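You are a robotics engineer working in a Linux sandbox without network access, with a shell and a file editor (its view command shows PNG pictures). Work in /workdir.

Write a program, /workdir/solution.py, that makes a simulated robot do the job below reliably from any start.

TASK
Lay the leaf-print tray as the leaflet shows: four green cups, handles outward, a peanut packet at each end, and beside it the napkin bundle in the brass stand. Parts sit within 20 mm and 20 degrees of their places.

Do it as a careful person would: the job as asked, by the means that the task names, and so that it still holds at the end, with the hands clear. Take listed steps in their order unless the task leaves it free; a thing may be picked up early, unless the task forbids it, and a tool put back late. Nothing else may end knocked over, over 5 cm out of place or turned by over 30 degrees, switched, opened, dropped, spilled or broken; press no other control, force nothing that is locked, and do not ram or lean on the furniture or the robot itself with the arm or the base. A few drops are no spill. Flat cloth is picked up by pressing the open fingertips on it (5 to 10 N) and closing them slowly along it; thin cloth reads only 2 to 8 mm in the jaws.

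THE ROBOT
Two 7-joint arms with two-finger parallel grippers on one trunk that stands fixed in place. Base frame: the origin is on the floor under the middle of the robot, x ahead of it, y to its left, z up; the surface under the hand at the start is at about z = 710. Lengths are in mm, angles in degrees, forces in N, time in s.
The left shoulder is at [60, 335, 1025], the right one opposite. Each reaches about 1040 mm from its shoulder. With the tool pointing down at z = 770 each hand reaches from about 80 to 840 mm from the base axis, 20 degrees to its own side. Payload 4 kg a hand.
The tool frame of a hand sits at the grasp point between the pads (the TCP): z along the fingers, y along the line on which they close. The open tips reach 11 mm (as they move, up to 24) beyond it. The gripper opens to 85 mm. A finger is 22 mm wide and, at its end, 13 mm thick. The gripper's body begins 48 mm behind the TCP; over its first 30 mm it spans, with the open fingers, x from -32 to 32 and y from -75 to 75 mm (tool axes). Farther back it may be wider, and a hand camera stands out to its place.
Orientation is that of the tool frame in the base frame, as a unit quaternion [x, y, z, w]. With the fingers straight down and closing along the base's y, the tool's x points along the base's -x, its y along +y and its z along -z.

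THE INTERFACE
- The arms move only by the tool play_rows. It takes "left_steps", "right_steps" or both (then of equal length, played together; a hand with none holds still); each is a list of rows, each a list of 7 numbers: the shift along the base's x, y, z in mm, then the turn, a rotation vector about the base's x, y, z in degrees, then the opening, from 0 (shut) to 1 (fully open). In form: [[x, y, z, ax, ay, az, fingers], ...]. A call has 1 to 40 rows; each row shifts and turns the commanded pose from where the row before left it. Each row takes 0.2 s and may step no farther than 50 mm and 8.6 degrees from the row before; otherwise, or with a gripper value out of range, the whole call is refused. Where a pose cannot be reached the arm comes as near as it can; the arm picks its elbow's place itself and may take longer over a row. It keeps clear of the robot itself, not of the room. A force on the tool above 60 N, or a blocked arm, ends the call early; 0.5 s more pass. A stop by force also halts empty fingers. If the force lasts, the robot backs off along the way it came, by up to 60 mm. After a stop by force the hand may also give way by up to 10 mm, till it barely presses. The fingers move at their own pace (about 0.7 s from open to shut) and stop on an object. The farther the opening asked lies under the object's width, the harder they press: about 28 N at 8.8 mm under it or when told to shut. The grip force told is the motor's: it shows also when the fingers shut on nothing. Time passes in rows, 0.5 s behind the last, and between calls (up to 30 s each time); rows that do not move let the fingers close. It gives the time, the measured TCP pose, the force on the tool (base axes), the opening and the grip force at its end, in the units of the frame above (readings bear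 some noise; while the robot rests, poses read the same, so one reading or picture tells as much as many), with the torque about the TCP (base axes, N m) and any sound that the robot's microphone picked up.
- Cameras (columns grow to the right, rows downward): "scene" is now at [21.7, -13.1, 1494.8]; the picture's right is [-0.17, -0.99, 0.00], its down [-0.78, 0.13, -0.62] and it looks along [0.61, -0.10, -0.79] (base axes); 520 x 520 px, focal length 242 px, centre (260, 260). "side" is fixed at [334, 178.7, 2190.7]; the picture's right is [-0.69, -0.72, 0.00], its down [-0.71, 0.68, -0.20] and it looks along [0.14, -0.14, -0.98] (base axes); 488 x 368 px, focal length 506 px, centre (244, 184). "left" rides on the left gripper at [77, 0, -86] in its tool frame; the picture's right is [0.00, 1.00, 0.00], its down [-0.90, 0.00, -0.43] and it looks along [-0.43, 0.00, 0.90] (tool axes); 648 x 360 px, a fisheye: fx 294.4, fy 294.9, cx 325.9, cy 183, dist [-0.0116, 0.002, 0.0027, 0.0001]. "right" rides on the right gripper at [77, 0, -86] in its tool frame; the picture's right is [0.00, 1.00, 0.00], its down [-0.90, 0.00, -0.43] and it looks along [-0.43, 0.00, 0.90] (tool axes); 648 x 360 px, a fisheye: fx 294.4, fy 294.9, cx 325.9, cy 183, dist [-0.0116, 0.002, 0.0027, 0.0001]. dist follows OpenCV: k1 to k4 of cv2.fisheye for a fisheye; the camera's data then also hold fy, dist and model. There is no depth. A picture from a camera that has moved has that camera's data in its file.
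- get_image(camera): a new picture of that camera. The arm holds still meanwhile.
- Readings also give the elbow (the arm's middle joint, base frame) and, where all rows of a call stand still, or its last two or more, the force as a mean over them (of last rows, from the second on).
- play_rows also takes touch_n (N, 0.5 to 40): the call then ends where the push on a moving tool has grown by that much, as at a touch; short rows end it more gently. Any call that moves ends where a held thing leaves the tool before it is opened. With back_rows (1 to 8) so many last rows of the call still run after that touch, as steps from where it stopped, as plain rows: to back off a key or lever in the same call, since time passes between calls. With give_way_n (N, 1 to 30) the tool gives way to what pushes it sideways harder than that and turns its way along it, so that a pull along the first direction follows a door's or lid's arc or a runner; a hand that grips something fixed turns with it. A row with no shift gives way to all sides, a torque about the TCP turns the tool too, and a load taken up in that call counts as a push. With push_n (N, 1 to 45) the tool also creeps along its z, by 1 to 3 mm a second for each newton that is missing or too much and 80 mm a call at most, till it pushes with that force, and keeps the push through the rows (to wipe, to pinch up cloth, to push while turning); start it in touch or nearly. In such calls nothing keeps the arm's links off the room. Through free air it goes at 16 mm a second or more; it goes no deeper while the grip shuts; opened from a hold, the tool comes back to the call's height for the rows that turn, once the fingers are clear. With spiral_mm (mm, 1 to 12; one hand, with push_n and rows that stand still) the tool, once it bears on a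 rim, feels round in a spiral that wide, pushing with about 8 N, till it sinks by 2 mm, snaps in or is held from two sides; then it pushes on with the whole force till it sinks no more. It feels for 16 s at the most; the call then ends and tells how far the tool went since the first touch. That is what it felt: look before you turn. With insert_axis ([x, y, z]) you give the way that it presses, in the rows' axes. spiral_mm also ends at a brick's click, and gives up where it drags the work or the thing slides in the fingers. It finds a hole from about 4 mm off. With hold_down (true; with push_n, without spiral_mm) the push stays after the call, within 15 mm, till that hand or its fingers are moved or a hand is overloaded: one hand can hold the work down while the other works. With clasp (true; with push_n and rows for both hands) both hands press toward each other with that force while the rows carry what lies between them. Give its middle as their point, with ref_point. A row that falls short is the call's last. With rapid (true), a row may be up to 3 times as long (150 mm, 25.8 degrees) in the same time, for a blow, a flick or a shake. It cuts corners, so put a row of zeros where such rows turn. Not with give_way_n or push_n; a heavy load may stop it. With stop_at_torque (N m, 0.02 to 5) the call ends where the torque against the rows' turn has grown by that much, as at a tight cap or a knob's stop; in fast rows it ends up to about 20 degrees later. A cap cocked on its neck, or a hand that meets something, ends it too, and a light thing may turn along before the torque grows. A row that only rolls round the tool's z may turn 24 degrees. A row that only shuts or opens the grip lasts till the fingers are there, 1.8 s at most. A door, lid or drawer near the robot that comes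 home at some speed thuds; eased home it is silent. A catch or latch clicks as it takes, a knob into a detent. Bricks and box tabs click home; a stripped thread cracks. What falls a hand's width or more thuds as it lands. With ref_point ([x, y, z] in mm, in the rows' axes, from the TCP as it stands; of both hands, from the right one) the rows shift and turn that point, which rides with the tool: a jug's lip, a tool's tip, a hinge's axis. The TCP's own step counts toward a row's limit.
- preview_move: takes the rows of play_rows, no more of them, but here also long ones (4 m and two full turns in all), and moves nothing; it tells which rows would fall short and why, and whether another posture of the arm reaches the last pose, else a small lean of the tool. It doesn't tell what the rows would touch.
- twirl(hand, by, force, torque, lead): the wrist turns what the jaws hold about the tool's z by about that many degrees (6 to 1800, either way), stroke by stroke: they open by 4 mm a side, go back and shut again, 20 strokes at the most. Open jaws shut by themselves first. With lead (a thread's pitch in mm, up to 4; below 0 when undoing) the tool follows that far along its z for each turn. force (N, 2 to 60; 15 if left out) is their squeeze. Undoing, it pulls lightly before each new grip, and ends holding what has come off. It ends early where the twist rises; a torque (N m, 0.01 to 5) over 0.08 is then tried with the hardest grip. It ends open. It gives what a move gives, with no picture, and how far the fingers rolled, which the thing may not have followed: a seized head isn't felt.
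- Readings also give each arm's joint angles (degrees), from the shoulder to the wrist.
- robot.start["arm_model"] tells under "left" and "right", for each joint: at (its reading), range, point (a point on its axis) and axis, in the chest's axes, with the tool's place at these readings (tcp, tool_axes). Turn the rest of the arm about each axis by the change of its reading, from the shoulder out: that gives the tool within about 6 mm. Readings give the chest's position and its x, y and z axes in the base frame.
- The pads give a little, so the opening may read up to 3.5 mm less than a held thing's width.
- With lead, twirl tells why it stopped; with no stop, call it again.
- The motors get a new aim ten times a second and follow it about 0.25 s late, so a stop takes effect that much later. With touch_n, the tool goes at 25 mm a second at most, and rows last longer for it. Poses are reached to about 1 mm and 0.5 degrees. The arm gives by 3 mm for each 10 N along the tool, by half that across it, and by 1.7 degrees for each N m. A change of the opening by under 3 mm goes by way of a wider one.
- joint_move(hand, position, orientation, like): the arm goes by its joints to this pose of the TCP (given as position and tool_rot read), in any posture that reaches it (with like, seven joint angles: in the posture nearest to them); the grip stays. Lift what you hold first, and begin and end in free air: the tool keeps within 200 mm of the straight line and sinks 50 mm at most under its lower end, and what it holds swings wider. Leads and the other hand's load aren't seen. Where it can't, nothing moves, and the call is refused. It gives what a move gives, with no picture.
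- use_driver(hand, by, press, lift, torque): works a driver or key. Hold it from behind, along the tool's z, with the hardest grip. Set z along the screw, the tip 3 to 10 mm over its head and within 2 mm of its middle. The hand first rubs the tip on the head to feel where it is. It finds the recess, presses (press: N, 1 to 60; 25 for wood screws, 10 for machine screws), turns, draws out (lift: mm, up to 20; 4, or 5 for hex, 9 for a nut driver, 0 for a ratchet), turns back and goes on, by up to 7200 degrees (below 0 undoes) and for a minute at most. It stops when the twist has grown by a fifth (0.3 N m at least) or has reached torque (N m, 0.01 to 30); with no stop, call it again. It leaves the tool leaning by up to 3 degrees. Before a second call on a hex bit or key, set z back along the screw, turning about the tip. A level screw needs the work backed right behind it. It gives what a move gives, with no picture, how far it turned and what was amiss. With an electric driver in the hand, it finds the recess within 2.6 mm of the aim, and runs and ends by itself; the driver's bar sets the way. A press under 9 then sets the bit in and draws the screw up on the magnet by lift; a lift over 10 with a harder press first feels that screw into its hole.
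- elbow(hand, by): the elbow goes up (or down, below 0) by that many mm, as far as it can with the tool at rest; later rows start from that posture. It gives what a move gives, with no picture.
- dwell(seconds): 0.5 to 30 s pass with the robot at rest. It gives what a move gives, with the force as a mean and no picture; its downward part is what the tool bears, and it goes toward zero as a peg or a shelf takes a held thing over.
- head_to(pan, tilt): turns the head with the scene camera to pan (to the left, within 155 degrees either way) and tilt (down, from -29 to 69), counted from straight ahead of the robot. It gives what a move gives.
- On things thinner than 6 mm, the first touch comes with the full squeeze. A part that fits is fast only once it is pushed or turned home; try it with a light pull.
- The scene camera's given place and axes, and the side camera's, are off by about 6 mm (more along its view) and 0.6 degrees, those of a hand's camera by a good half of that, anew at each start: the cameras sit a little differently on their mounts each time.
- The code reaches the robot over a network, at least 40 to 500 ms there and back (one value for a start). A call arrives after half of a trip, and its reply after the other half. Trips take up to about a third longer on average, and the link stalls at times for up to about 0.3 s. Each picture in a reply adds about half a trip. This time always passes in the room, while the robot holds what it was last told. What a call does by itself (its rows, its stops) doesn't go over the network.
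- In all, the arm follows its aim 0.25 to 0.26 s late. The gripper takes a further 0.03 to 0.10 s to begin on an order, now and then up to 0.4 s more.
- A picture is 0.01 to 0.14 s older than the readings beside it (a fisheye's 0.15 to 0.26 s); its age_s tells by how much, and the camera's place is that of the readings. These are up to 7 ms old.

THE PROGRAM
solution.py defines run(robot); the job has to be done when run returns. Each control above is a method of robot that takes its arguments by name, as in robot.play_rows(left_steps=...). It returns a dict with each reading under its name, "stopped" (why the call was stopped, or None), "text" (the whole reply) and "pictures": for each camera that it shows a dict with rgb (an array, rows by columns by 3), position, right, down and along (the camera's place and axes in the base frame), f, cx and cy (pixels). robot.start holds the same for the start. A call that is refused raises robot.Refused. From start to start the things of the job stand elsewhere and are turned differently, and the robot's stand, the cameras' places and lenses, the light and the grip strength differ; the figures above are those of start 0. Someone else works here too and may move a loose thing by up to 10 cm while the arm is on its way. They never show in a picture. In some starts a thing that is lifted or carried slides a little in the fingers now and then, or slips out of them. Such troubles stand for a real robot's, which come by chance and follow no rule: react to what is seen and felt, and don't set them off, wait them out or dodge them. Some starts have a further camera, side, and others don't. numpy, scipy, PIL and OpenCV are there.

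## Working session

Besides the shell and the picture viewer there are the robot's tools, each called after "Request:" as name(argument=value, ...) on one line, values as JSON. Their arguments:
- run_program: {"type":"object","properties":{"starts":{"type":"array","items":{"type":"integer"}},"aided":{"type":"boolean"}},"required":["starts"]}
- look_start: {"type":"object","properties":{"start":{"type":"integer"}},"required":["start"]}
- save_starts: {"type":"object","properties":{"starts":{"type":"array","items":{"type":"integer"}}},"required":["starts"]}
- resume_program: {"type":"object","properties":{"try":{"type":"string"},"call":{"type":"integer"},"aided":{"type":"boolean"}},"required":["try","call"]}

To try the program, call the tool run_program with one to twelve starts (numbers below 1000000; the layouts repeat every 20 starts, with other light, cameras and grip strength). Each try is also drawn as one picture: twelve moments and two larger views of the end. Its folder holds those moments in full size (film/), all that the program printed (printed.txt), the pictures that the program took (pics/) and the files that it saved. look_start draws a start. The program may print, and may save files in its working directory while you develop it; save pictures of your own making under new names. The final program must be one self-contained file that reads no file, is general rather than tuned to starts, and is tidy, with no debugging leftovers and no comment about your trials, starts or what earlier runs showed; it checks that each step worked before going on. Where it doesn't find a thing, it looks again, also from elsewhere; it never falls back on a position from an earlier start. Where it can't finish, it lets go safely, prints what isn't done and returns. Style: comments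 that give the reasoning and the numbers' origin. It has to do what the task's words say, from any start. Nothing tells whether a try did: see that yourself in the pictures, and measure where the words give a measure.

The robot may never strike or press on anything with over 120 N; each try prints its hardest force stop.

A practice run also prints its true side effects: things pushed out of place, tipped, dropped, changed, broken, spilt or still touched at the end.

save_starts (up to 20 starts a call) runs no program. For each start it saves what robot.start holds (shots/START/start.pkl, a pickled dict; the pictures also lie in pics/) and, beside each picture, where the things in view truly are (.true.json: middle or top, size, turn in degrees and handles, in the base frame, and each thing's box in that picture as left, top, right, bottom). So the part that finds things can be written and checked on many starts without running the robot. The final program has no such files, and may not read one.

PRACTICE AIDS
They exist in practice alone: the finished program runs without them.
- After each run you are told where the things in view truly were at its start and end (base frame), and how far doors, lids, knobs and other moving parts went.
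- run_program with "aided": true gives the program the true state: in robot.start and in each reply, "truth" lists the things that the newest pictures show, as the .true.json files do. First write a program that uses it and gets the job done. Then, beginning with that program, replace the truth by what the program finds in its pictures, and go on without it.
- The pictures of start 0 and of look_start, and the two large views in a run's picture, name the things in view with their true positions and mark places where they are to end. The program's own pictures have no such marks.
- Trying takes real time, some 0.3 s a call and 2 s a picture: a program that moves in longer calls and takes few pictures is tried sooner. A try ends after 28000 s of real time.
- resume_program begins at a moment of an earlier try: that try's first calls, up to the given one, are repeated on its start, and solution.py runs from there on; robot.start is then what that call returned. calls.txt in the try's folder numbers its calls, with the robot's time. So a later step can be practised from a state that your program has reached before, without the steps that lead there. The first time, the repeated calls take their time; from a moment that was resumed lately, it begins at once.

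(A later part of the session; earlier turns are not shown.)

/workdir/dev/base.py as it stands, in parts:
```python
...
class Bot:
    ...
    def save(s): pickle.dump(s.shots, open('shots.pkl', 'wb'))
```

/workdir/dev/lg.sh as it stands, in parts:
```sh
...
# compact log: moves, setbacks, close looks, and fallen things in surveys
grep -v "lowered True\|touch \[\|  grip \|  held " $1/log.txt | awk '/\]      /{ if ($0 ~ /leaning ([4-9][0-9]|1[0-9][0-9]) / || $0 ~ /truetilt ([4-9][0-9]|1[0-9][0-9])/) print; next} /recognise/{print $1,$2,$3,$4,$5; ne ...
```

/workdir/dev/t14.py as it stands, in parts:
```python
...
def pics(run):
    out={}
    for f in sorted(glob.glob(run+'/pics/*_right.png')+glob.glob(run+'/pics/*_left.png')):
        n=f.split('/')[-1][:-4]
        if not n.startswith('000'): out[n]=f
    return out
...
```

Request:
run_program(starts=[5000,5001,5002,5004,5006,5007,5010,5011,5005,5017,5013,5016])

```text
start 5000: the program ran to its end; ended at 571 s after 250 calls; force stops 0; side effects: none; picture: runs/029_start5000/film.png
truly, at the start (base frame, mm): green cup middle [574.0, -223.0, 750.0], turned 170.0 degrees; green cup middle [522.0, -380.0, 750.0], turned 36.0 degrees; green cup middle [406.0, -209.0, 750.0], turned -31.0 degrees; green cup middle [402.0, -393.0, 749.0], turned 31.0 degrees; peanut packet middle [451.0, 132.0, 728.0], turned 147.0 degrees; peanut packet middle [475.0, 23.0, 728.0], turned -92.0 degrees; brass napkin stand middle [475.0, -47.0, 752.0], turned 0.0 degrees; napkin bundle middle [475.0, -105.0, 770.0], turned 0.0 degrees; snack board middle [475.0, -120.0, 727.0], turned -90.0 degrees; teaspoon middle [700.0, -525.0, 717.0], turned 5.0 degrees
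truly, at the end (base frame, mm): green cup middle [711.0, -133.0, 746.0], turned -180.0 degrees; green cup middle [815.0, -130.0, 746.0], turned 3.0 degrees; green cup middle [713.0, -212.0, 746.0], turned -175.0 degrees; green cup middle [817.0, -207.0, 746.0], turned 4.0 degrees; peanut packet middle [762.0, -58.0, 724.0], turned -90.0 degrees; peanut packet middle [764.0, -288.0, 724.0], turned -89.0 degrees; brass napkin stand middle [767.0, -436.0, 744.0], turned 1.0 degrees; napkin bundle middle [769.0, -436.0, 766.0], turned 1.0 degrees; paper napkin middle [682.0, 602.0, 743.0]; paper napkin middle [681.0, 614.0, 743.0]; zip bag middle [690.0, 613.0, 739.0]; snack packet middle [712.0, 527.0, 743.0], turned 89.0 degrees; napkin holder middle [672.0, 654.0, 727.0], turned 39.0 degrees; snack packet middle [712.0, 526.0, 724.0], turned 90.0 degrees
The tray is laid.
clock 570.6 pics 56

start 5001: the program ran to its end; ended at 511 s after 234 calls; force stops 0; side effects: none; picture: runs/029_start5001/film.png
truly, at the start (base frame, mm): green cup middle [464.0, -227.0, 750.0], turned -133.0 degrees; green cup middle [476.0, -374.0, 750.0], turned 49.0 degrees; green cup middle [365.0, -265.0, 750.0], turned 74.0 degrees; green cup middle [326.0, -382.0, 747.0], turned -87.0 degrees; peanut packet middle [396.0, 134.0, 728.0], turned 120.0 degrees; peanut packet middle [451.0, 27.0, 728.0], turned -94.0 degrees; brass napkin stand middle [449.0, -43.0, 752.0], turned -2.0 degrees; napkin bundle middle [446.0, -100.0, 770.0], turned -2.0 degrees; leaflet middle [821.0, 224.0, 830.0], turned -91.0 degrees; snack board middle [446.0, -115.0, 727.0], turned -92.0 degrees; teaspoon middle [650.0, -525.0, 717.0], turned 5.0 degrees; leaf-print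 serving tray middle [712.0, -172.0, 720.0], turned -89.0 degrees; placemat middle [707.0, -175.0, 710.0]; teaspoon middle [655.0, -575.0, 717.0], turned -4.0 degrees
truly, at the end (base frame, mm): green cup middle [765.0, -207.0, 746.0], turned 3.0 degrees; green cup middle [764.0, -133.0, 746.0], turned 0.0 degrees; green cup middle [660.0, -131.0, 746.0], turned 179.0 degrees; green cup middle [661.0, -212.0, 746.0], turned -177.0 degrees; peanut packet middle [708.0, -57.0, 724.0], turned -90.0 degrees; peanut packet middle [716.0, -285.0, 724.0], turned -89.0 degrees; brass napkin stand middle [719.0, -435.0, 744.0], turned 1.0 degrees; napkin bundle middle [719.0, -434.0, 766.0], turned 2.0 degrees; paper napkin middle [627.0, 611.0, 742.0]; paper napkin middle [632.0, 602.0, 743.0]; paper napkin middle [630.0, 606.0, 741.0]; paper napkin middle [631.0, 614.0, 743.0]; zip bag middle [640.0, 613.0, 739.0]; snack packet middle [662.0, 527.0, 743.0], turned 89.0 degrees; napkin holder middle [622.0, 654.0, 727.0], turned 39.0 degrees; snack packet middle [662.0, 526.0, 724.0], turned 90.0 degrees
The tray is laid.
clock 510.8 pics 52

start 5002: the program ran to its end; ended at 576 s after 252 calls; force stops 0; side effects: none; picture: runs/029_start5002/film.png
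truly, at the start (base frame, mm): green cup middle [586.0, -120.0, 750.0], turned -104.0 degrees; green cup middle [633.0, -245.0, 745.0], turned -51.0 degrees; green cup middle [444.0, -80.0, 750.0], turned 48.0 degrees; green cup middle [452.0, -233.0, 750.0], turned 74.0 degrees; peanut packet middle [580.0, 261.0, 724.0], turned -19.0 degrees; peanut packet middle [534.0, 126.0, 728.0], turned -95.0 degrees; brass napkin stand middle [530.0, 56.0, 752.0], turned -3.0 degrees; napkin bundle middle [527.0, -2.0, 770.0], turned -3.0 degrees; snack board middle [527.0, -17.0, 727.0], turned -93.0 degrees; teaspoon middle [750.0, -425.0, 717.0], turned 5.0 degrees; teaspoon middle [755.0, -475.0, 717.0], turned -4.0 degrees; placemat middle [807.0, -75.0, 710.0]; leaf-print serving tray middle [812.0, -72.0, 719.0], turned -89.0 degrees
truly, at the end (base frame, mm): green cup middle [759.0, -31.0, 746.0], turned 180.0 degrees; green cup middle [866.0, -32.0, 746.0], turned -1.0 degrees; green cup middle [865.0, -109.0, 746.0], turned 0.0 degrees; green cup middle [762.0, -108.0, 746.0], turned 179.0 degrees; peanut packet middle [811.0, 46.0, 724.0], turned -89.0 degrees; peanut packet middle [816.0, -186.0, 724.0], turned -89.0 degrees; brass napkin stand middle [816.0, -334.0, 744.0], turned 1.0 degrees; napkin bundle middle [817.0, -333.0, 766.0], turned 1.0 degrees
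The tray is laid.
clock 575.9 pics 56

start 5004: the program ran to its end; ended at 486 s after 236 calls; force stops 0; side effects: none; picture: runs/029_start5004/film.png
truly, at the start (base frame, mm): green cup middle [580.0, -253.0, 747.0], turned 87.0 degrees; green cup middle [564.0, -381.0, 750.0], turned 17.0 degrees; green cup middle [400.0, -247.0, 750.0], turned 81.0 degrees; green cup middle [360.0, -386.0, 746.0], turned -98.0 degrees; peanut packet middle [454.0, 72.0, 727.0], turned 35.0 degrees; peanut packet middle [465.0, -53.0, 728.0], turned -90.0 degrees; brass napkin stand middle [467.0, -123.0, 752.0], turned 2.0 degrees; napkin bundle middle [468.0, -181.0, 770.0], turned 2.0 degrees; teaspoon middle [700.0, -575.0, 717.0], turned 5.0 degrees; teaspoon middle [705.0, -625.0, 717.0], turned -4.0 degrees; snack board middle [469.0, -196.0, 727.0], turned -88.0 degrees; coaster middle [790.0, -730.0, 713.0], turned -80.0 degrees
truly, at the end (base frame, mm): green cup middle [813.0, -178.0, 746.0], turned 4.0 degrees; green cup middle [816.0, -256.0, 746.0], turned 3.0 degrees; green cup middle [713.0, -181.0, 746.0], turned -178.0 degrees; green cup middle [712.0, -261.0, 746.0], turned -177.0 degrees; peanut packet middle [763.0, -335.0, 724.0], turned -89.0 degrees; peanut packet middle [762.0, -103.0, 724.0], turned -88.0 degrees; brass napkin stand middle [768.0, -484.0, 744.0], turned 1.0 degrees; napkin bundle middle [769.0, -483.0, 766.0], turned 1.0 degrees; paper napkin middle [677.0, 561.0, 742.0]; paper napkin middle [682.0, 552.0, 743.0]; paper napkin middle [681.0, 564.0, 743.0]; zip bag middle [690.0, 563.0, 739.0]; napkin holder middle [672.0, 604.0, 727.0], turned 39.0 degrees; snack packet middle [712.0, 477.0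, 743.0], turned 89.0 degrees; snack packet middle [712.0, 476.0, 724.0], turned 90.0 degrees
The tray is laid.
clock 485.6 pics 52

start 5006: the program ran to its end; ended at 594 s after 268 calls; force stops 0; side effects: none; picture: runs/029_start5006/film.png
truly, at the start (base frame, mm): green cup middle [671.0, -177.0, 750.0], turned 118.0 degrees; green cup middle [634.0, -367.0, 744.0], turned -108.0 degrees; green cup middle [565.0, -125.0, 750.0], turned 177.0 degrees; green cup middle [520.0, -279.0, 750.0], turned -151.0 degrees; peanut packet middle [608.0, 179.0, 728.0], turned 31.0 degrees; peanut packet middle [617.0, 67.0, 728.0], turned -95.0 degrees; brass napkin stand middle [613.0, -3.0, 752.0], turned -3.0 degrees; napkin bundle middle [611.0, -60.0, 770.0], turned -3.0 degrees; snack board middle [610.0, -75.0, 727.0], turned -93.0 degrees; placemat middle [907.0, -125.0, 710.0]; leaf-print serving tray middle [912.0, -122.0, 720.0], turned -89.0 degrees; teaspoon middle [850.0, -475.0, 717.0], turned 5.0 degrees
truly, at the end (base frame, mm): green cup middle [861.0, -84.0, 746.0], turned 179.0 degrees; green cup middle [965.0, -82.0, 746.0], turned 0.0 degrees; green cup middle [864.0, -159.0, 746.0], turned 179.0 degrees; green cup middle [967.0, -161.0, 746.0], turned 0.0 degrees; peanut packet middle [916.0, -235.0, 724.0], turned -88.0 degrees; peanut packet middle [908.0, -10.0, 724.0], turned -94.0 degrees; brass napkin stand middle [918.0, -386.0, 744.0], turned 1.0 degrees; napkin bundle middle [917.0, -385.0, 766.0], turned 1.0 degrees
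The tray is laid.
clock 593.6 pics 59

start 5007: the program ran to its end; ended at 581 s after 266 calls; force stops 0; side effects: none; picture: runs/029_start5007/film.png
truly, at the start (base frame, mm): green cup middle [541.0, -277.0, 750.0], turned -139.0 degrees; green cup middle [553.0, -389.0, 750.0], turned -99.0 degrees; green cup middle [362.0, -221.0, 747.0], turned 67.0 degrees; green cup middle [391.0, -374.0, 750.0], turned -85.0 degrees; peanut packet middle [499.0, 147.0, 727.0], turned 46.0 degrees; peanut packet middle [466.0, 37.0, 728.0], turned 86.0 degrees; brass napkin stand middle [443.0, -48.0, 752.0], turned 12.0 degrees; napkin bundle middle [470.0, -108.0, 770.0], turned 1.0 degrees; snack board middle [470.0, -123.0, 727.0], turned -89.0 degrees; leaflet middle [813.0, 228.0, 830.0], turned -92.0 degrees; placemat middle [758.0, -174.0, 710.0]; leaf-print serving tray middle [762.0, -172.0, 719.0], turned -88.0 degrees; teaspoon middle [700.0, -525.0, 717.0], turned 5.0 degrees; teaspoon middle [705.0, -575.0, 717.0], turned -4.0 degrees
truly, at the end (base frame, mm): green cup middle [818.0, -207.0, 746.0], turned 3.0 degrees; green cup middle [814.0, -127.0, 746.0], turned 4.0 degrees; green cup middle [712.0, -128.0, 746.0], turned 180.0 degrees; green cup middle [710.0, -212.0, 746.0], turned -175.0 degrees; peanut packet middle [757.0, -52.0, 724.0], turned -88.0 degrees; peanut packet middle [768.0, -286.0, 724.0], turned -88.0 degrees; brass napkin stand middle [768.0, -434.0, 744.0], turned 1.0 degrees; napkin bundle middle [768.0, -434.0, 766.0], turned 1.0 degrees; paper napkin middle [682.0, 602.0, 743.0]; paper napkin middle [681.0, 614.0, 743.0]; zip bag middle [690.0, 613.0, 739.0]; snack packet middle [711.0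, 527.0, 743.0], turned 89.0 degrees; napkin holder middle [671.0, 654.0, 727.0], turned 39.0 degrees; snack packet middle [711.0, 526.0, 724.0], turned 90.0 degrees
The tray is laid.
clock 581.3 pics 59

start 5010: the program ran to its end; ended at 581 s after 256 calls; force stops 0; side effects: none; picture: runs/029_start5010/film.png
truly, at the start (base frame, mm): green cup middle [543.0, -138.0, 750.0], turned -82.0 degrees; green cup middle [550.0, -257.0, 750.0], turned 59.0 degrees; green cup middle [459.0, -149.0, 750.0], turned -95.0 degrees; green cup middle [437.0, -328.0, 747.0], turned 87.0 degrees; peanut packet middle [523.0, 211.0, 728.0], turned -106.0 degrees; peanut packet middle [491.0, 94.0, 728.0], turned -92.0 degrees; brass napkin stand middle [491.0, 24.0, 752.0], turned 0.0 degrees; napkin bundle middle [491.0, -34.0, 770.0], turned 0.0 degrees; snack board middle [491.0, -49.0, 727.0], turned -90.0 degrees; placemat middle [757.0, -125.0, 710.0]; leaf-print serving tray middle [762.0, -122.0, 720.0], turned -89.0 degrees; teaspoon middle [700.0, -475.0, 717.0], turned 5.0 degrees
truly, at the end (base frame, mm): green cup middle [815.0, -158.0, 746.0], turned 1.0 degrees; green cup middle [814.0, -79.0, 746.0], turned 1.0 degrees; green cup middle [711.0, -159.0, 746.0], turned 178.0 degrees; green cup middle [712.0, -81.0, 746.0], turned 178.0 degrees; peanut packet middle [762.0, -3.0, 724.0], turned -89.0 degrees; peanut packet middle [767.0, -234.0, 724.0], turned -88.0 degrees; brass napkin stand middle [766.0, -384.0, 744.0], turned 1.0 degrees; napkin bundle middle [766.0, -383.0, 766.0], turned 1.0 degrees; paper napkin middle [682.0, 652.0, 743.0]; paper napkin middle [677.0, 661.0, 742.0]; paper napkin middle [681.0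, 664.0, 743.0]; snack packet middle [712.0, 577.0, 743.0], turned 89.0 degrees; zip bag middle [690.0, 663.0, 739.0]; snack packet middle [712.0, 576.0, 724.0], turned 90.0 degrees
Looking again: the hand met something on its way to the cup
The tray is laid.
clock 581.1 pics 58

start 5011: the program ran to its end; ended at 691 s after 330 calls; force stops 0; side effects: none; picture: runs/029_start5011/film.png
truly, at the start (base frame, mm): green cup middle [563.0, -202.0, 750.0], turned -68.0 degrees; green cup middle [536.0, -395.0, 748.0], turned 15.0 degrees; green cup middle [374.0, -206.0, 749.0], turned 38.0 degrees; green cup middle [356.0, -362.0, 744.0], turned 170.0 degrees; peanut packet middle [486.0, 137.0, 728.0], turned -109.0 degrees; peanut packet middle [475.0, 23.0, 728.0], turned -92.0 degrees; brass napkin stand middle [475.0, -47.0, 752.0], turned 0.0 degrees; napkin bundle middle [475.0, -105.0, 770.0], turned 0.0 degrees; snack board middle [475.0, -120.0, 727.0], turned -90.0 degrees; teaspoon middle [700.0, -525.0, 717.0], turned 5.0 degrees; placemat middle [757.0, -175.0, 710.0]; leaf-print serving tray middle [762.0, -172.0, 719.0], turned -89.0 degrees; teaspoon middle [705.0, -575.0, 717.0], turned -4.0 degrees
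truly, at the end (base frame, mm): green cup middle [815.0, -210.0, 746.0], turned -4.0 degrees; green cup middle [810.0, -129.0, 746.0], turned 5.0 degrees; green cup middle [709.0, -132.0, 746.0], turned -177.0 degrees; green cup middle [713.0, -209.0, 746.0], turned 177.0 degrees; peanut packet middle [504.0, 170.0, 720.0], turned -90.0 degrees; peanut packet middle [767.0, -287.0, 724.0], turned -89.0 degrees; brass napkin stand middle [765.0, -435.0, 744.0], turned 1.0 degrees; napkin bundle middle [767.0, -435.0, 766.0], turned 1.0 degrees; paper napkin middle [677.0, 611.0, 742.0]; paper napkin middle [682.0, 602.0, 743.0]; paper napkin middle [681.0, 614.0, 743.0]; zip bag middle [690.0, 613.0, 739.0]; snack packet middle [712.0, 527.0, 743.0], turned 89.0 degrees; napkin holder middle [672.0, 654.0, 727.0], turned 39.0 degrees; snack packet middle [712.0, 526.0, 724.0], turned 90.0 degrees
Looking again: no hold of the packet
Looking again: no hold of the packet
Not done: 1 of 2 packet(s) not in place
clock 691.0 pics 79

start 5005: the program ran to its end; ended at 603 s after 284 calls; force stops 0; side effects: none; picture: runs/029_start5005/film.png
truly, at the start (base frame, mm): green cup middle [710.0, -105.0, 750.0], turned 113.0 degrees; green cup middle [707.0, -275.0, 750.0], turned -74.0 degrees; green cup middle [511.0, -92.0, 746.0], turned -96.0 degrees; green cup middle [558.0, -278.0, 749.0], turned 135.0 degrees; peanut packet middle [653.0, 253.0, 728.0], turned 84.0 degrees; peanut packet middle [625.0, 136.0, 728.0], turned -92.0 degrees; brass napkin stand middle [625.0, 66.0, 752.0], turned 0.0 degrees; napkin bundle middle [624.0, 8.0, 770.0], turned 0.0 degrees; snack board middle [624.0, -7.0, 727.0], turned -90.0 degrees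; teaspoon middle [850.0, -425.0, 717.0], turned 5.0 degrees; teaspoon middle [855.0, -475.0, 717.0], turned -4.0 degrees
truly, at the end (base frame, mm): green cup middle [967.0, -108.0, 746.0], turned 2.0 degrees; green cup middle [966.0, -31.0, 746.0], turned 2.0 degrees; green cup middle [863.0, -112.0, 746.0], turned -179.0 degrees; green cup middle [860.0, -32.0, 746.0], turned -178.0 degrees; peanut packet middle [907.0, 44.0, 724.0], turned -89.0 degrees; peanut packet middle [915.0, -187.0, 724.0], turned -88.0 degrees; brass napkin stand middle [917.0, -337.0, 744.0], turned 1.0 degrees; napkin bundle middle [917.0, -336.0, 766.0], turned 1.0 degrees
The tray is laid.
clock 602.7 pics 62

start 5017: the program ran to its end; ended at 809 s after 372 calls; force stops 0; side effects: none; picture: runs/029_start5017/film.png
truly, at the start (base frame, mm): green cup middle [679.0, -97.0, 748.0], turned 166.0 degrees; green cup middle [662.0, -182.0, 750.0], turned 5.0 degrees; green cup middle [464.0, -70.0, 748.0], turned -50.0 degrees; green cup middle [489.0, -288.0, 747.0], turned 162.0 degrees; peanut packet middle [622.0, 212.0, 728.0], turned 87.0 degrees; peanut packet middle [586.0, 128.0, 728.0], turned -96.0 degrees; brass napkin stand middle [581.0, 58.0, 752.0], turned -4.0 degrees; napkin bundle middle [577.0, 0.0, 770.0], turned -4.0 degrees; snack board middle [576.0, -15.0, 727.0], turned -94.0 degrees; leaflet middle [940.0, 325.0, 830.0], turned -91.0 degrees
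truly, at the end (base frame, mm): green cup middle [812.0, -33.0, 746.0], turned -179.0 degrees; green cup middle [915.0, -30.0, 746.0], turned 1.0 degrees; green cup middle [915.0, -108.0, 746.0], turned -2.0 degrees; green cup middle [811.0, -110.0, 746.0], turned 177.0 degrees; peanut packet middle [860.0, 44.0, 724.0], turned -91.0 degrees; peanut packet middle [862.0, -185.0, 724.0], turned -85.0 degrees; brass napkin stand middle [868.0, -336.0, 744.0], turned 1.0 degrees; napkin bundle middle [868.0, -336.0, 766.0], turned 1.0 degrees
Looking again: no hold of the cup
Looking again: no hold of the packet
Looking again: no hold of the packet
Looking again: no hold of the packet
The tray is laid.
clock 808.6 pics 83

start 5013: the program ran to its end; ended at 558 s after 271 calls; force stops 0; side effects: none; picture: runs/029_start5013/film.png
truly, at the start (base frame, mm): green cup middle [697.0, -63.0, 750.0], turned 37.0 degrees; green cup middle [711.0, -160.0, 750.0], turned 5.0 degrees; green cup middle [549.0, -72.0, 750.0], turned -66.0 degrees; green cup middle [508.0, -230.0, 744.0], turned -170.0 degrees; peanut packet middle [645.0, 295.0, 724.0], turned -162.0 degrees; peanut packet middle [615.0, 156.0, 728.0], turned -90.0 degrees; brass napkin stand middle [617.0, 86.0, 752.0], turned 2.0 degrees; napkin bundle middle [618.0, 29.0, 770.0], turned 2.0 degrees; snack board middle [619.0, 14.0, 727.0], turned -88.0 degrees
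truly, at the end (base frame, mm): green cup middle [966.0, 20.0, 746.0], turned -1.0 degrees; green cup middle [964.0, -58.0, 746.0], turned 2.0 degrees; green cup middle [864.0, 21.0, 746.0], turned 180.0 degrees; green cup middle [865.0, -59.0, 746.0], turned -180.0 degrees; peanut packet middle [910.0, 94.0, 724.0], turned -90.0 degrees; peanut packet middle [915.0, -134.0, 724.0], turned -89.0 degrees; brass napkin stand middle [920.0, -284.0, 744.0], turned 1.0 degrees; napkin bundle middle [918.0, -283.0, 766.0], turned 1.0 degrees
The tray is laid.
clock 558.0 pics 59

start 5016: the program ran to its end; ended at 786 s after 375 calls; force stops 0; side effects: none; picture: runs/029_start5016/film.png
truly, at the start (base frame, mm): green cup middle [736.0, -200.0, 749.0], turned -137.0 degrees; green cup middle [704.0, -299.0, 750.0], turned 161.0 degrees; green cup middle [518.0, -164.0, 745.0], turned 114.0 degrees; green cup middle [515.0, -341.0, 745.0], turned 104.0 degrees; peanut packet middle [614.0, 172.0, 728.0], turned 91.0 degrees; peanut packet middle [634.0, 63.0, 728.0], turned -92.0 degrees; brass napkin stand middle [634.0, -7.0, 752.0], turned 0.0 degrees; napkin bundle middle [633.0, -65.0, 770.0], turned 0.0 degrees; snack board middle [633.0, -80.0, 727.0], turned -90.0 degrees
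truly, at the end (base frame, mm): green cup middle [865.0, -85.0, 746.0], turned 180.0 degrees; green cup middle [864.0, -160.0, 746.0], turned 179.0 degrees; green cup middle [970.0, -79.0, 746.0], turned 3.0 degrees; green cup middle [969.0, -158.0, 746.0], turned -2.0 degrees; peanut packet middle [905.0, -7.0, 724.0], turned -90.0 degrees; peanut packet middle [916.0, -234.0, 724.0], turned -90.0 degrees; brass napkin stand middle [919.0, -385.0, 744.0], turned 1.0 degrees; napkin bundle middle [917.0, -384.0, 766.0], turned 1.0 degrees
Looking again: no hold of the packet
Looking again: no hold of the packet
The tray is laid.
clock 785.6 pics 85
```

```bash
cd /workdir && awk '/MOVE packet/{f=1} f' runs/029_start5011/log.txt | grep -v "cup at\|tray at\|stand at\|bundle at" | sed 's/, turned/ t/g; s/, leaning/ l/g; s/  */ /g' | cut -c1-200; for s in 5017 5016; do echo == $s;  awk '/MOVE packet/{f=1} f' runs/029_start$s/log.txt | grep -v "cup at\|tray at\|stand at\|bundle at\|board at\|recognise" | sed 's/, turned/ t/g; s/, leaning/ l/g; s/  */ /g' | cut -c1-170; done; echo == 5010; grep -B6 -A1 SETBACK runs/029_start5010/log.txt | sed 's/, turned/ t/g; s/, leaning/ l/g; s/  */ /g' | cut -c1-200
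```

```text
[403 p43] MOVE packet at (484, 137, 718) t -20 l 0 -> [ 763. -285.3 728. ] yaw 1 tip 15 | right pitch 12 tcp [ 6.5 0. 24.7] cost 1.6 room [10. 11.4] 3s
[415 p44] close packet at (484, 137, 718) t -20 l 0 q0.64 
[422 p44] grip 55.9 [ 0.1 -0.3 0.4] [-0.03, 0.0, 0.01]
[422 p44] stop play_rows row 9 (right hand): the held thing left the tool [490.5 135. 799.6] [ 0.6 0.3 -0.8]
[427 p44] SETBACK no hold of the packet
[456 p49] recognise True 2s {'right': array([ 0. , 1.4, -0.5, 0.1, -0.2, 0.1])}
[456 p49] board at (474, -120, 710) t -0 l 0 q0.78 
[456 p49] packet at (473, 22, 718) t -2 l 0 q0.64 
[456 p49] packet at (499, 159, 715) t -8 l 10 q0.57 
[456 p49] MOVE packet at (473, 22, 718) t -2 l 0 -> [ 763. -285.3 728. ] yaw 1 tip 15 | right pitch 12 tcp [ 6.5 0. 24.7] cost 1.6 room [10. 11.4] 2s
[467 p50] close packet at (473, 22, 718) t -2 l 0 q0.59 
[474 p50] grip 56.1 [ 0.9 -0.6 0.6] [0.0, -0.02, 0.02]
[486 p51] held packet at (673, -287, 775) t 1 l 13 
[493 p51] lowered True 0.5
[500 p52] close packet at (763, -285, 714) t 1 l 0 q0.66 
[500 p52] MOVE packet at (499, 159, 715) t -8 l 10 -> [758.4 -57.4 728. ] yaw 1 tip 15 | right pitch 27 tcp [ 1.8 0. 28.5] cost 2.7 room [11.9 11.4] 1s
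[510 p53] close packet at (499, 159, 715) t -8 l 10 q0.69 
[517 p53] failed pick q0.69
[520 p53] SETBACK no hold of the packet
[550 p58] recognise True 1s {'right': array([ 0. , 1.4, -0.5, 0.1, -0.2, 0.1])}
[550 p58] board at (474, -120, 710) t -0 l 0 q0.78 
[550 p58] packet at (765, -287, 714) t 1 l 0 q0.68 
[550 p58] packet at (502, 170, 711) t -0 l 0 q0.68 
[585 p63] recognise True 1s {'right': array([ 0. , 1.4, -0.5, 0.1, -0.2, 0.1])}
[585 p63] board at (474, -120, 710) t -0 l 0 q0.78 
[585 p63] packet at (765, -287, 714) t 1 l 0 q0.69 
[585 p63] packet at (502, 170, 711) t -0 l 0 q0.68 
[608 p68] recognise True 4s {'right': array([ 0. , 1.4, -0.5, 0.1, -0.2, 0.1])}
[608 p68] board at (474, -120, 710) t -0 l 0 q0.78 
[608 p68] packet at (765, -287, 714) t 1 l 0 q0.68 
[608 p68] packet at (502, 170, 711) t -0 l 0 q0.66 
[645 p73] recognise True 1s {'right': array([ 0. , 1.4, -0.5, 0.1, -0.2, 0.1])}
[645 p73] board at (474, -120, 710) t -0 l 0 q0.78 
[645 p73] packet at (765, -287, 714) t 1 l 0 q0.69 
[645 p73] packet at (502, 170, 711) t -0 l 0 q0.68 
[669 p78] recognise True 6s {'right': array([ 0. , 1.4, -0.5, 0.1, -0.2, 0.1])}
[669 p78] board at (474, -120, 710) t -0 l 0 q0.78 
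[669 p78] packet at (765, -287, 714) t 1 l 0 q0.68 
[669 p78] packet at (502, 170, 711) t -0 l 0 q0.66 
== 5017
[445 p46] MOVE packet at (585, 128, 718) t -6 l 0 -> [ 864.9 -184.7 728. ] yaw 1 tip 15 | right pitch 33 tcp [10.2 0. 25.5] cost 2.1 room [10. 9.] 3s
[455 p47] close packet at (585, 128, 718) t -6 l 0 q0.56 
[463 p47] grip 56.0 [-0.2 -0.2 0.5] [0.0, 0.01, 0.0]
[463 p47] stop play_rows row 9 (right hand): the held thing left the tool [595.5 126.6 801.2] [ 0.1 0.2 -0.5]
[467 p47] SETBACK no hold of the packet
[495 p52] packet at (625, 211, 718) t 177 l 0 q0.65 
[495 p52] packet at (596, 133, 718) t 19 l 0 q0.62 
[495 p52] MOVE packet at (596, 133, 718) t 19 l 0 -> [ 864.9 -184.7 733.7] yaw 1 tip 21 | right pitch 24 tcp [-22.2 0. 25.5] cost 2.6 room [10. 9.6] 3s
[505 p53] close packet at (596, 133, 718) t 19 l 0 q0.59 
[513 p53] grip 56.1 [0.5 0. 0.6] [0.05, 0.01, -0.02]
[524 p54] held packet at (775, -186, 765) t 4 l 18 
[531 p54] lowered True 0.6
[538 p55] close packet at (861, -184, 714) t 4 l 0 q0.58 
[538 p55] MOVE packet at (625, 211, 718) t 177 l 0 -> [620.9 192.8 717.7] yaw -100 tip 0 | right pitch 33 tcp [13.8 -0. 25.5] cost 6.7 room [10. 8.9] 6s
[552 p56] close packet at (625, 211, 718) t 177 l 0 q0.58 
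[559 p56] grip 55.8 [ 0.5 0.2 -0.1] [0.02, 0.01, 0.01]
[559 p56] stop play_rows row 8 (right hand): the held thing left the tool [609.9 211.6 780.5] [ 0. 0.3 -0.6]
[564 p56] SETBACK no hold of the packet
[590 p61] packet at (861, -184, 714) t 4 l 0 q0.68 
[590 p61] packet at (625, 211, 718) t 177 l 0 q0.65 
[590 p61] MOVE packet at (625, 211, 718) t 177 l 0 -> [615.8 118. 717.7] yaw 60 tip 0 | left pitch 0 tcp [ 0. 0. 22.8] cost 6.8 room [10. 8.9] 6s
[638 p66] close packet at (625, 211, 718) t 177 l 0 q0.58 
[645 p66] grip 56.1 [ 0.4 -0.9 2.1] [0.04, -0.02, 0.03]
[649 p67] held packet at (625, 208, 755) t 173 l 0 
[657 p67] stop play_rows row 9 (left hand): touch [616. 118.2 740.9] [0.6 0.4 1.1]
[659 p67] lowered True 0.4
[666 p68] close packet at (618, 122, 718) t 59 l 0 q0.49 
[666 p68] MOVE packet at (618, 122, 718) t 59 l 0 -> [860.5 43.3 728. ] yaw 1 tip 15 | left pitch 33 tcp [10.2 0. 25.5] cost 3.2 room [ 9.9 10.2] 1s
[682 p69] close packet at (618, 122, 718) t 59 l 0 q0.53 
[690 p69] grip 56.0 [0.5 0. 0.9] [-0.01, 0.01, 0.0]
[690 p69] stop play_rows row 9 (left hand): the held thing left the tool [622.9 131. 790.2] [ 0. -0.6 -0.4]
[694 p69] SETBACK no hold of the packet
[729 p74] packet at (861, -184, 714) t 4 l 0 q0.69 
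[729 p74] packet at (618, 122, 718) t 59 l 0 q0.62 
[729 p74] MOVE packet at (618, 122, 718) t 59 l 0 -> [860.5 43.3 733.7] yaw 1 tip 21 | left pitch 24 tcp [-22.2 0. 25.5] cost 3.8 room [10.3 9.6] 1s
[745 p75] close packet at (618, 122, 718) t 59 l 0 q0.52 
[753 p75] grip 55.9 [ 0.6 -0.4 0.3] [-0.01, 0.0, -0.01]
[758 p76] held packet at (772, 74, 764) t 23 l 13 
[765 p76] lowered True -0.2
[772 p77] close packet at (860, 43, 714) t 1 l 0 q0.64 
[803 p82] packet at (861, -184, 714) t 4 l 0 q0.67 
[803 p82] packet at (860, 43, 714) t 1 l 0 q0.63 
== 5016
[408 p43] MOVE packet at (633, 63, 718) t -2 l 0 -> [ 915.5 -234.7 733.7] yaw 1 tip 21 | right pitch 33 tcp [-13.8 0. 25.5] cost 2.5 room [10. 11.9] 3s
[420 p44] close packet at (633, 63, 718) t -2 l 0 q0.52 
[426 p44] grip 56.2 [0.6 0.3 0.8] [0.02, -0.01, -0.01]
[437 p45] held packet at (826, -236, 775) t 1 l 18 
[444 p45] lowered True -0.1
[450 p46] close packet at (915, -235, 714) t 1 l 0 q0.64 
[450 p46] MOVE packet at (616, 172, 718) t -178 l 0 -> [ 619.4 -185.2 717.5] yaw -80 tip 0 | right pitch 24 tcp [-1.8 0. 25.5] cost 8.1 room [10. 8.] 7s
[465 p47] close packet at (616, 172, 718) t -178 l 0 q0.66 
[472 p47] grip 55.9 [ 0.4 -0.3 0.4] [0.01, -0.02, -0.01]
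[482 p48] held packet at (709, -183, 755) t -96 l 0 
[482 p48] stop play_rows row 8 (right hand): the held thing left the tool [ 626.5 -182.9 779.3] [ 0.4 -0.1 -0.6]
[486 p48] SETBACK no hold of the packet
[510 p53] packet at (915, -235, 714) t 1 l 0 q0.63 
[510 p53] packet at (696, -186, 718) t -94 l 0 q0.57 
[510 p53] MOVE packet at (696, -186, 718) t -94 l 0 -> [ 604.3 -260.2 717.5] yaw 0 tip 0 | right pitch 0 tcp [ 0. 0. 22.8] cost 6.9 room [10. 8.] 6s
[526 p54] close packet at (696, -186, 718) t -94 l 0 q0.48 
[533 p54] grip 55.9 [ 0.6 -0.1 1.4] [-0.04, 0.0, 0.0]
[538 p55] held packet at (675, -204, 755) t -71 l 0 
[544 p55] stop play_rows row 7 (right hand): touch [ 604.7 -260.1 742.1] [ 0. -0.6 0.4]
[546 p55] lowered True 1.8
[552 p56] close packet at (604, -260, 718) t 0 l 0 q0.55 
[552 p56] MOVE packet at (604, -260, 718) t 0 l 0 -> [911. -6.7 733.7] yaw 1 tip 21 | left pitch 42 tcp [-5.4 0. 25. ] cost 3.7 room [10. 9.8] 1s
[586 p61] close packet at (604, -260, 718) t 0 l 0 q0.63 
[593 p61] grip 55.9 [ 0. -0.5 0.9] [0.0, 0.05, 0.0]
[601 p61] stop play_rows row 8 (left hand): the held thing left the tool [815.9 -1.4 800.5] [ 0.3 -0.1 -0.1]
[605 p61] SETBACK no hold of the packet
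[633 p66] packet at (915, -235, 714) t 1 l 0 q0.63 
[633 p66] packet at (855, -29, 717) t 2 l 12 q0.59 
[680 p71] packet at (915, -235, 714) t 1 l 0 q0.63 
[680 p71] packet at (855, -29, 717) t 2 l 12 q0.60 
[704 p76] packet at (915, -235, 714) t 1 l 0 q0.63 
[704 p76] packet at (855, -29, 717) t 2 l 12 q0.58 
[704 p76] MOVE packet at (855, -29, 717) t 2 l 12 -> [911. -6.7 733.7] yaw 1 tip 21 | right pitch 46 tcp [-47.4 0. 22.6] cost 10.0 room [-1. 5.2] 14s
[730 p77] close packet at (855, -29, 717) t 2 l 12 q0.63 
[737 p77] grip 56.1 [ 0.1 -1. 3.2] [-0.11, -0.08, -0.01]
[742 p78] held packet at (855, -29, 815) t 2 l 12 
[751 p78] lowered True 0.4
[757 p79] close packet at (906, -8, 714) t 0 l 0 q0.58 
[780 p84] packet at (915, -235, 714) t 1 l 0 q0.62 
[780 p84] packet at (906, -8, 714) t 0 l 0 q0.62 
== 5010
[95 p9] lowered True 1.9
[102 p10] close cup at (803, -79, 714) t 1 l 0 q0.84 
[102 p10] MOVE cup at (542, -127, 718) t -83 l 0 -> [ 805. -157.1 714. ] yaw 1 tip 0 | right pitch 24 tcp [-1. -1. 62.2] cost 0.8 room [ 9.2 11.5] 0s
[114 p11] close cup at (542, -127, 718) t -83 l 0 q0.98 
[116 p11] stop play_rows row 11 (right hand): touch [ 541.9 -126.5 792.3] [-0.6 1.3 0.1]
[119 p11] failed pick q0.62
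[119 p11] SETBACK the hand met something on its way to the cup
[152 p16] recognise True 2s {'right': array([ 1.1, -2.3, 0.5, 0.2, -0. , -0.1])}
```

```bash
cd /workdir && grep -A12 "^\[152 p16\] recog" runs/029_start5010/log.txt | grep "cup" | cut -c1-120; grep "cup at" runs/029_start5010/log.txt | head -4 | cut -c1-100; python3 - <<'EOF'
exec(open('dev/t14.py').read())
P=pics('runs/029_start5011'); n=list(P)
print(n[53],n[56:59])
ims=[np.array(Image.open(P[n[k]]).convert('RGB')) for k in (53,56,57,58)]
Image.fromarray(np.vstack([np.hstack(ims[:2]),np.hstack(ims[2:])])).save('tmp/p5011.png')
EOF
grep -n "\.index" src/*.py dev/wrap.py
```

```text
[152 p16]      cup at (460, -139, 718), turned -96, leaning 0 q0.81 
[152 p16]      cup at (437, -330, 713), turned 87, leaning 11 q0.79 
[152 p16]      cup at (803, -79, 714), turned 4, leaning 0 q0.69 
[152 p16]      cup at (530, -191, 718), turned -78, leaning 0 q0.66 
[152 p16] MOVE cup at (530, -191, 718), turned -78, leaning 0 -> [ 805.  -157.1  714. ] yaw 1 tip 0 | right pitch 24 tcp
[161 p17]    close cup at (530, -191, 718), turned -78, leaning 0 q0.98 
[60 p7]      cup at (437, -330, 713), turned 87, leaning 11 q0.78 
[60 p7]      cup at (542, -127, 718), turned -83, leaning 0 q0.75 
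[60 p7]      cup at (460, -139, 718), turned -96, leaning 0 q0.74 
[60 p7]      cup at (545, -263, 718), turned 58, leaning 0 q0.71 
289_right ['304_right', '307_right', '310_right']
src/c_vision.py:365:                               1 + list(plans).index(colour))
src/e_plan.py:155:        self.index, self.posture, self.cost = index, posture, cost
```

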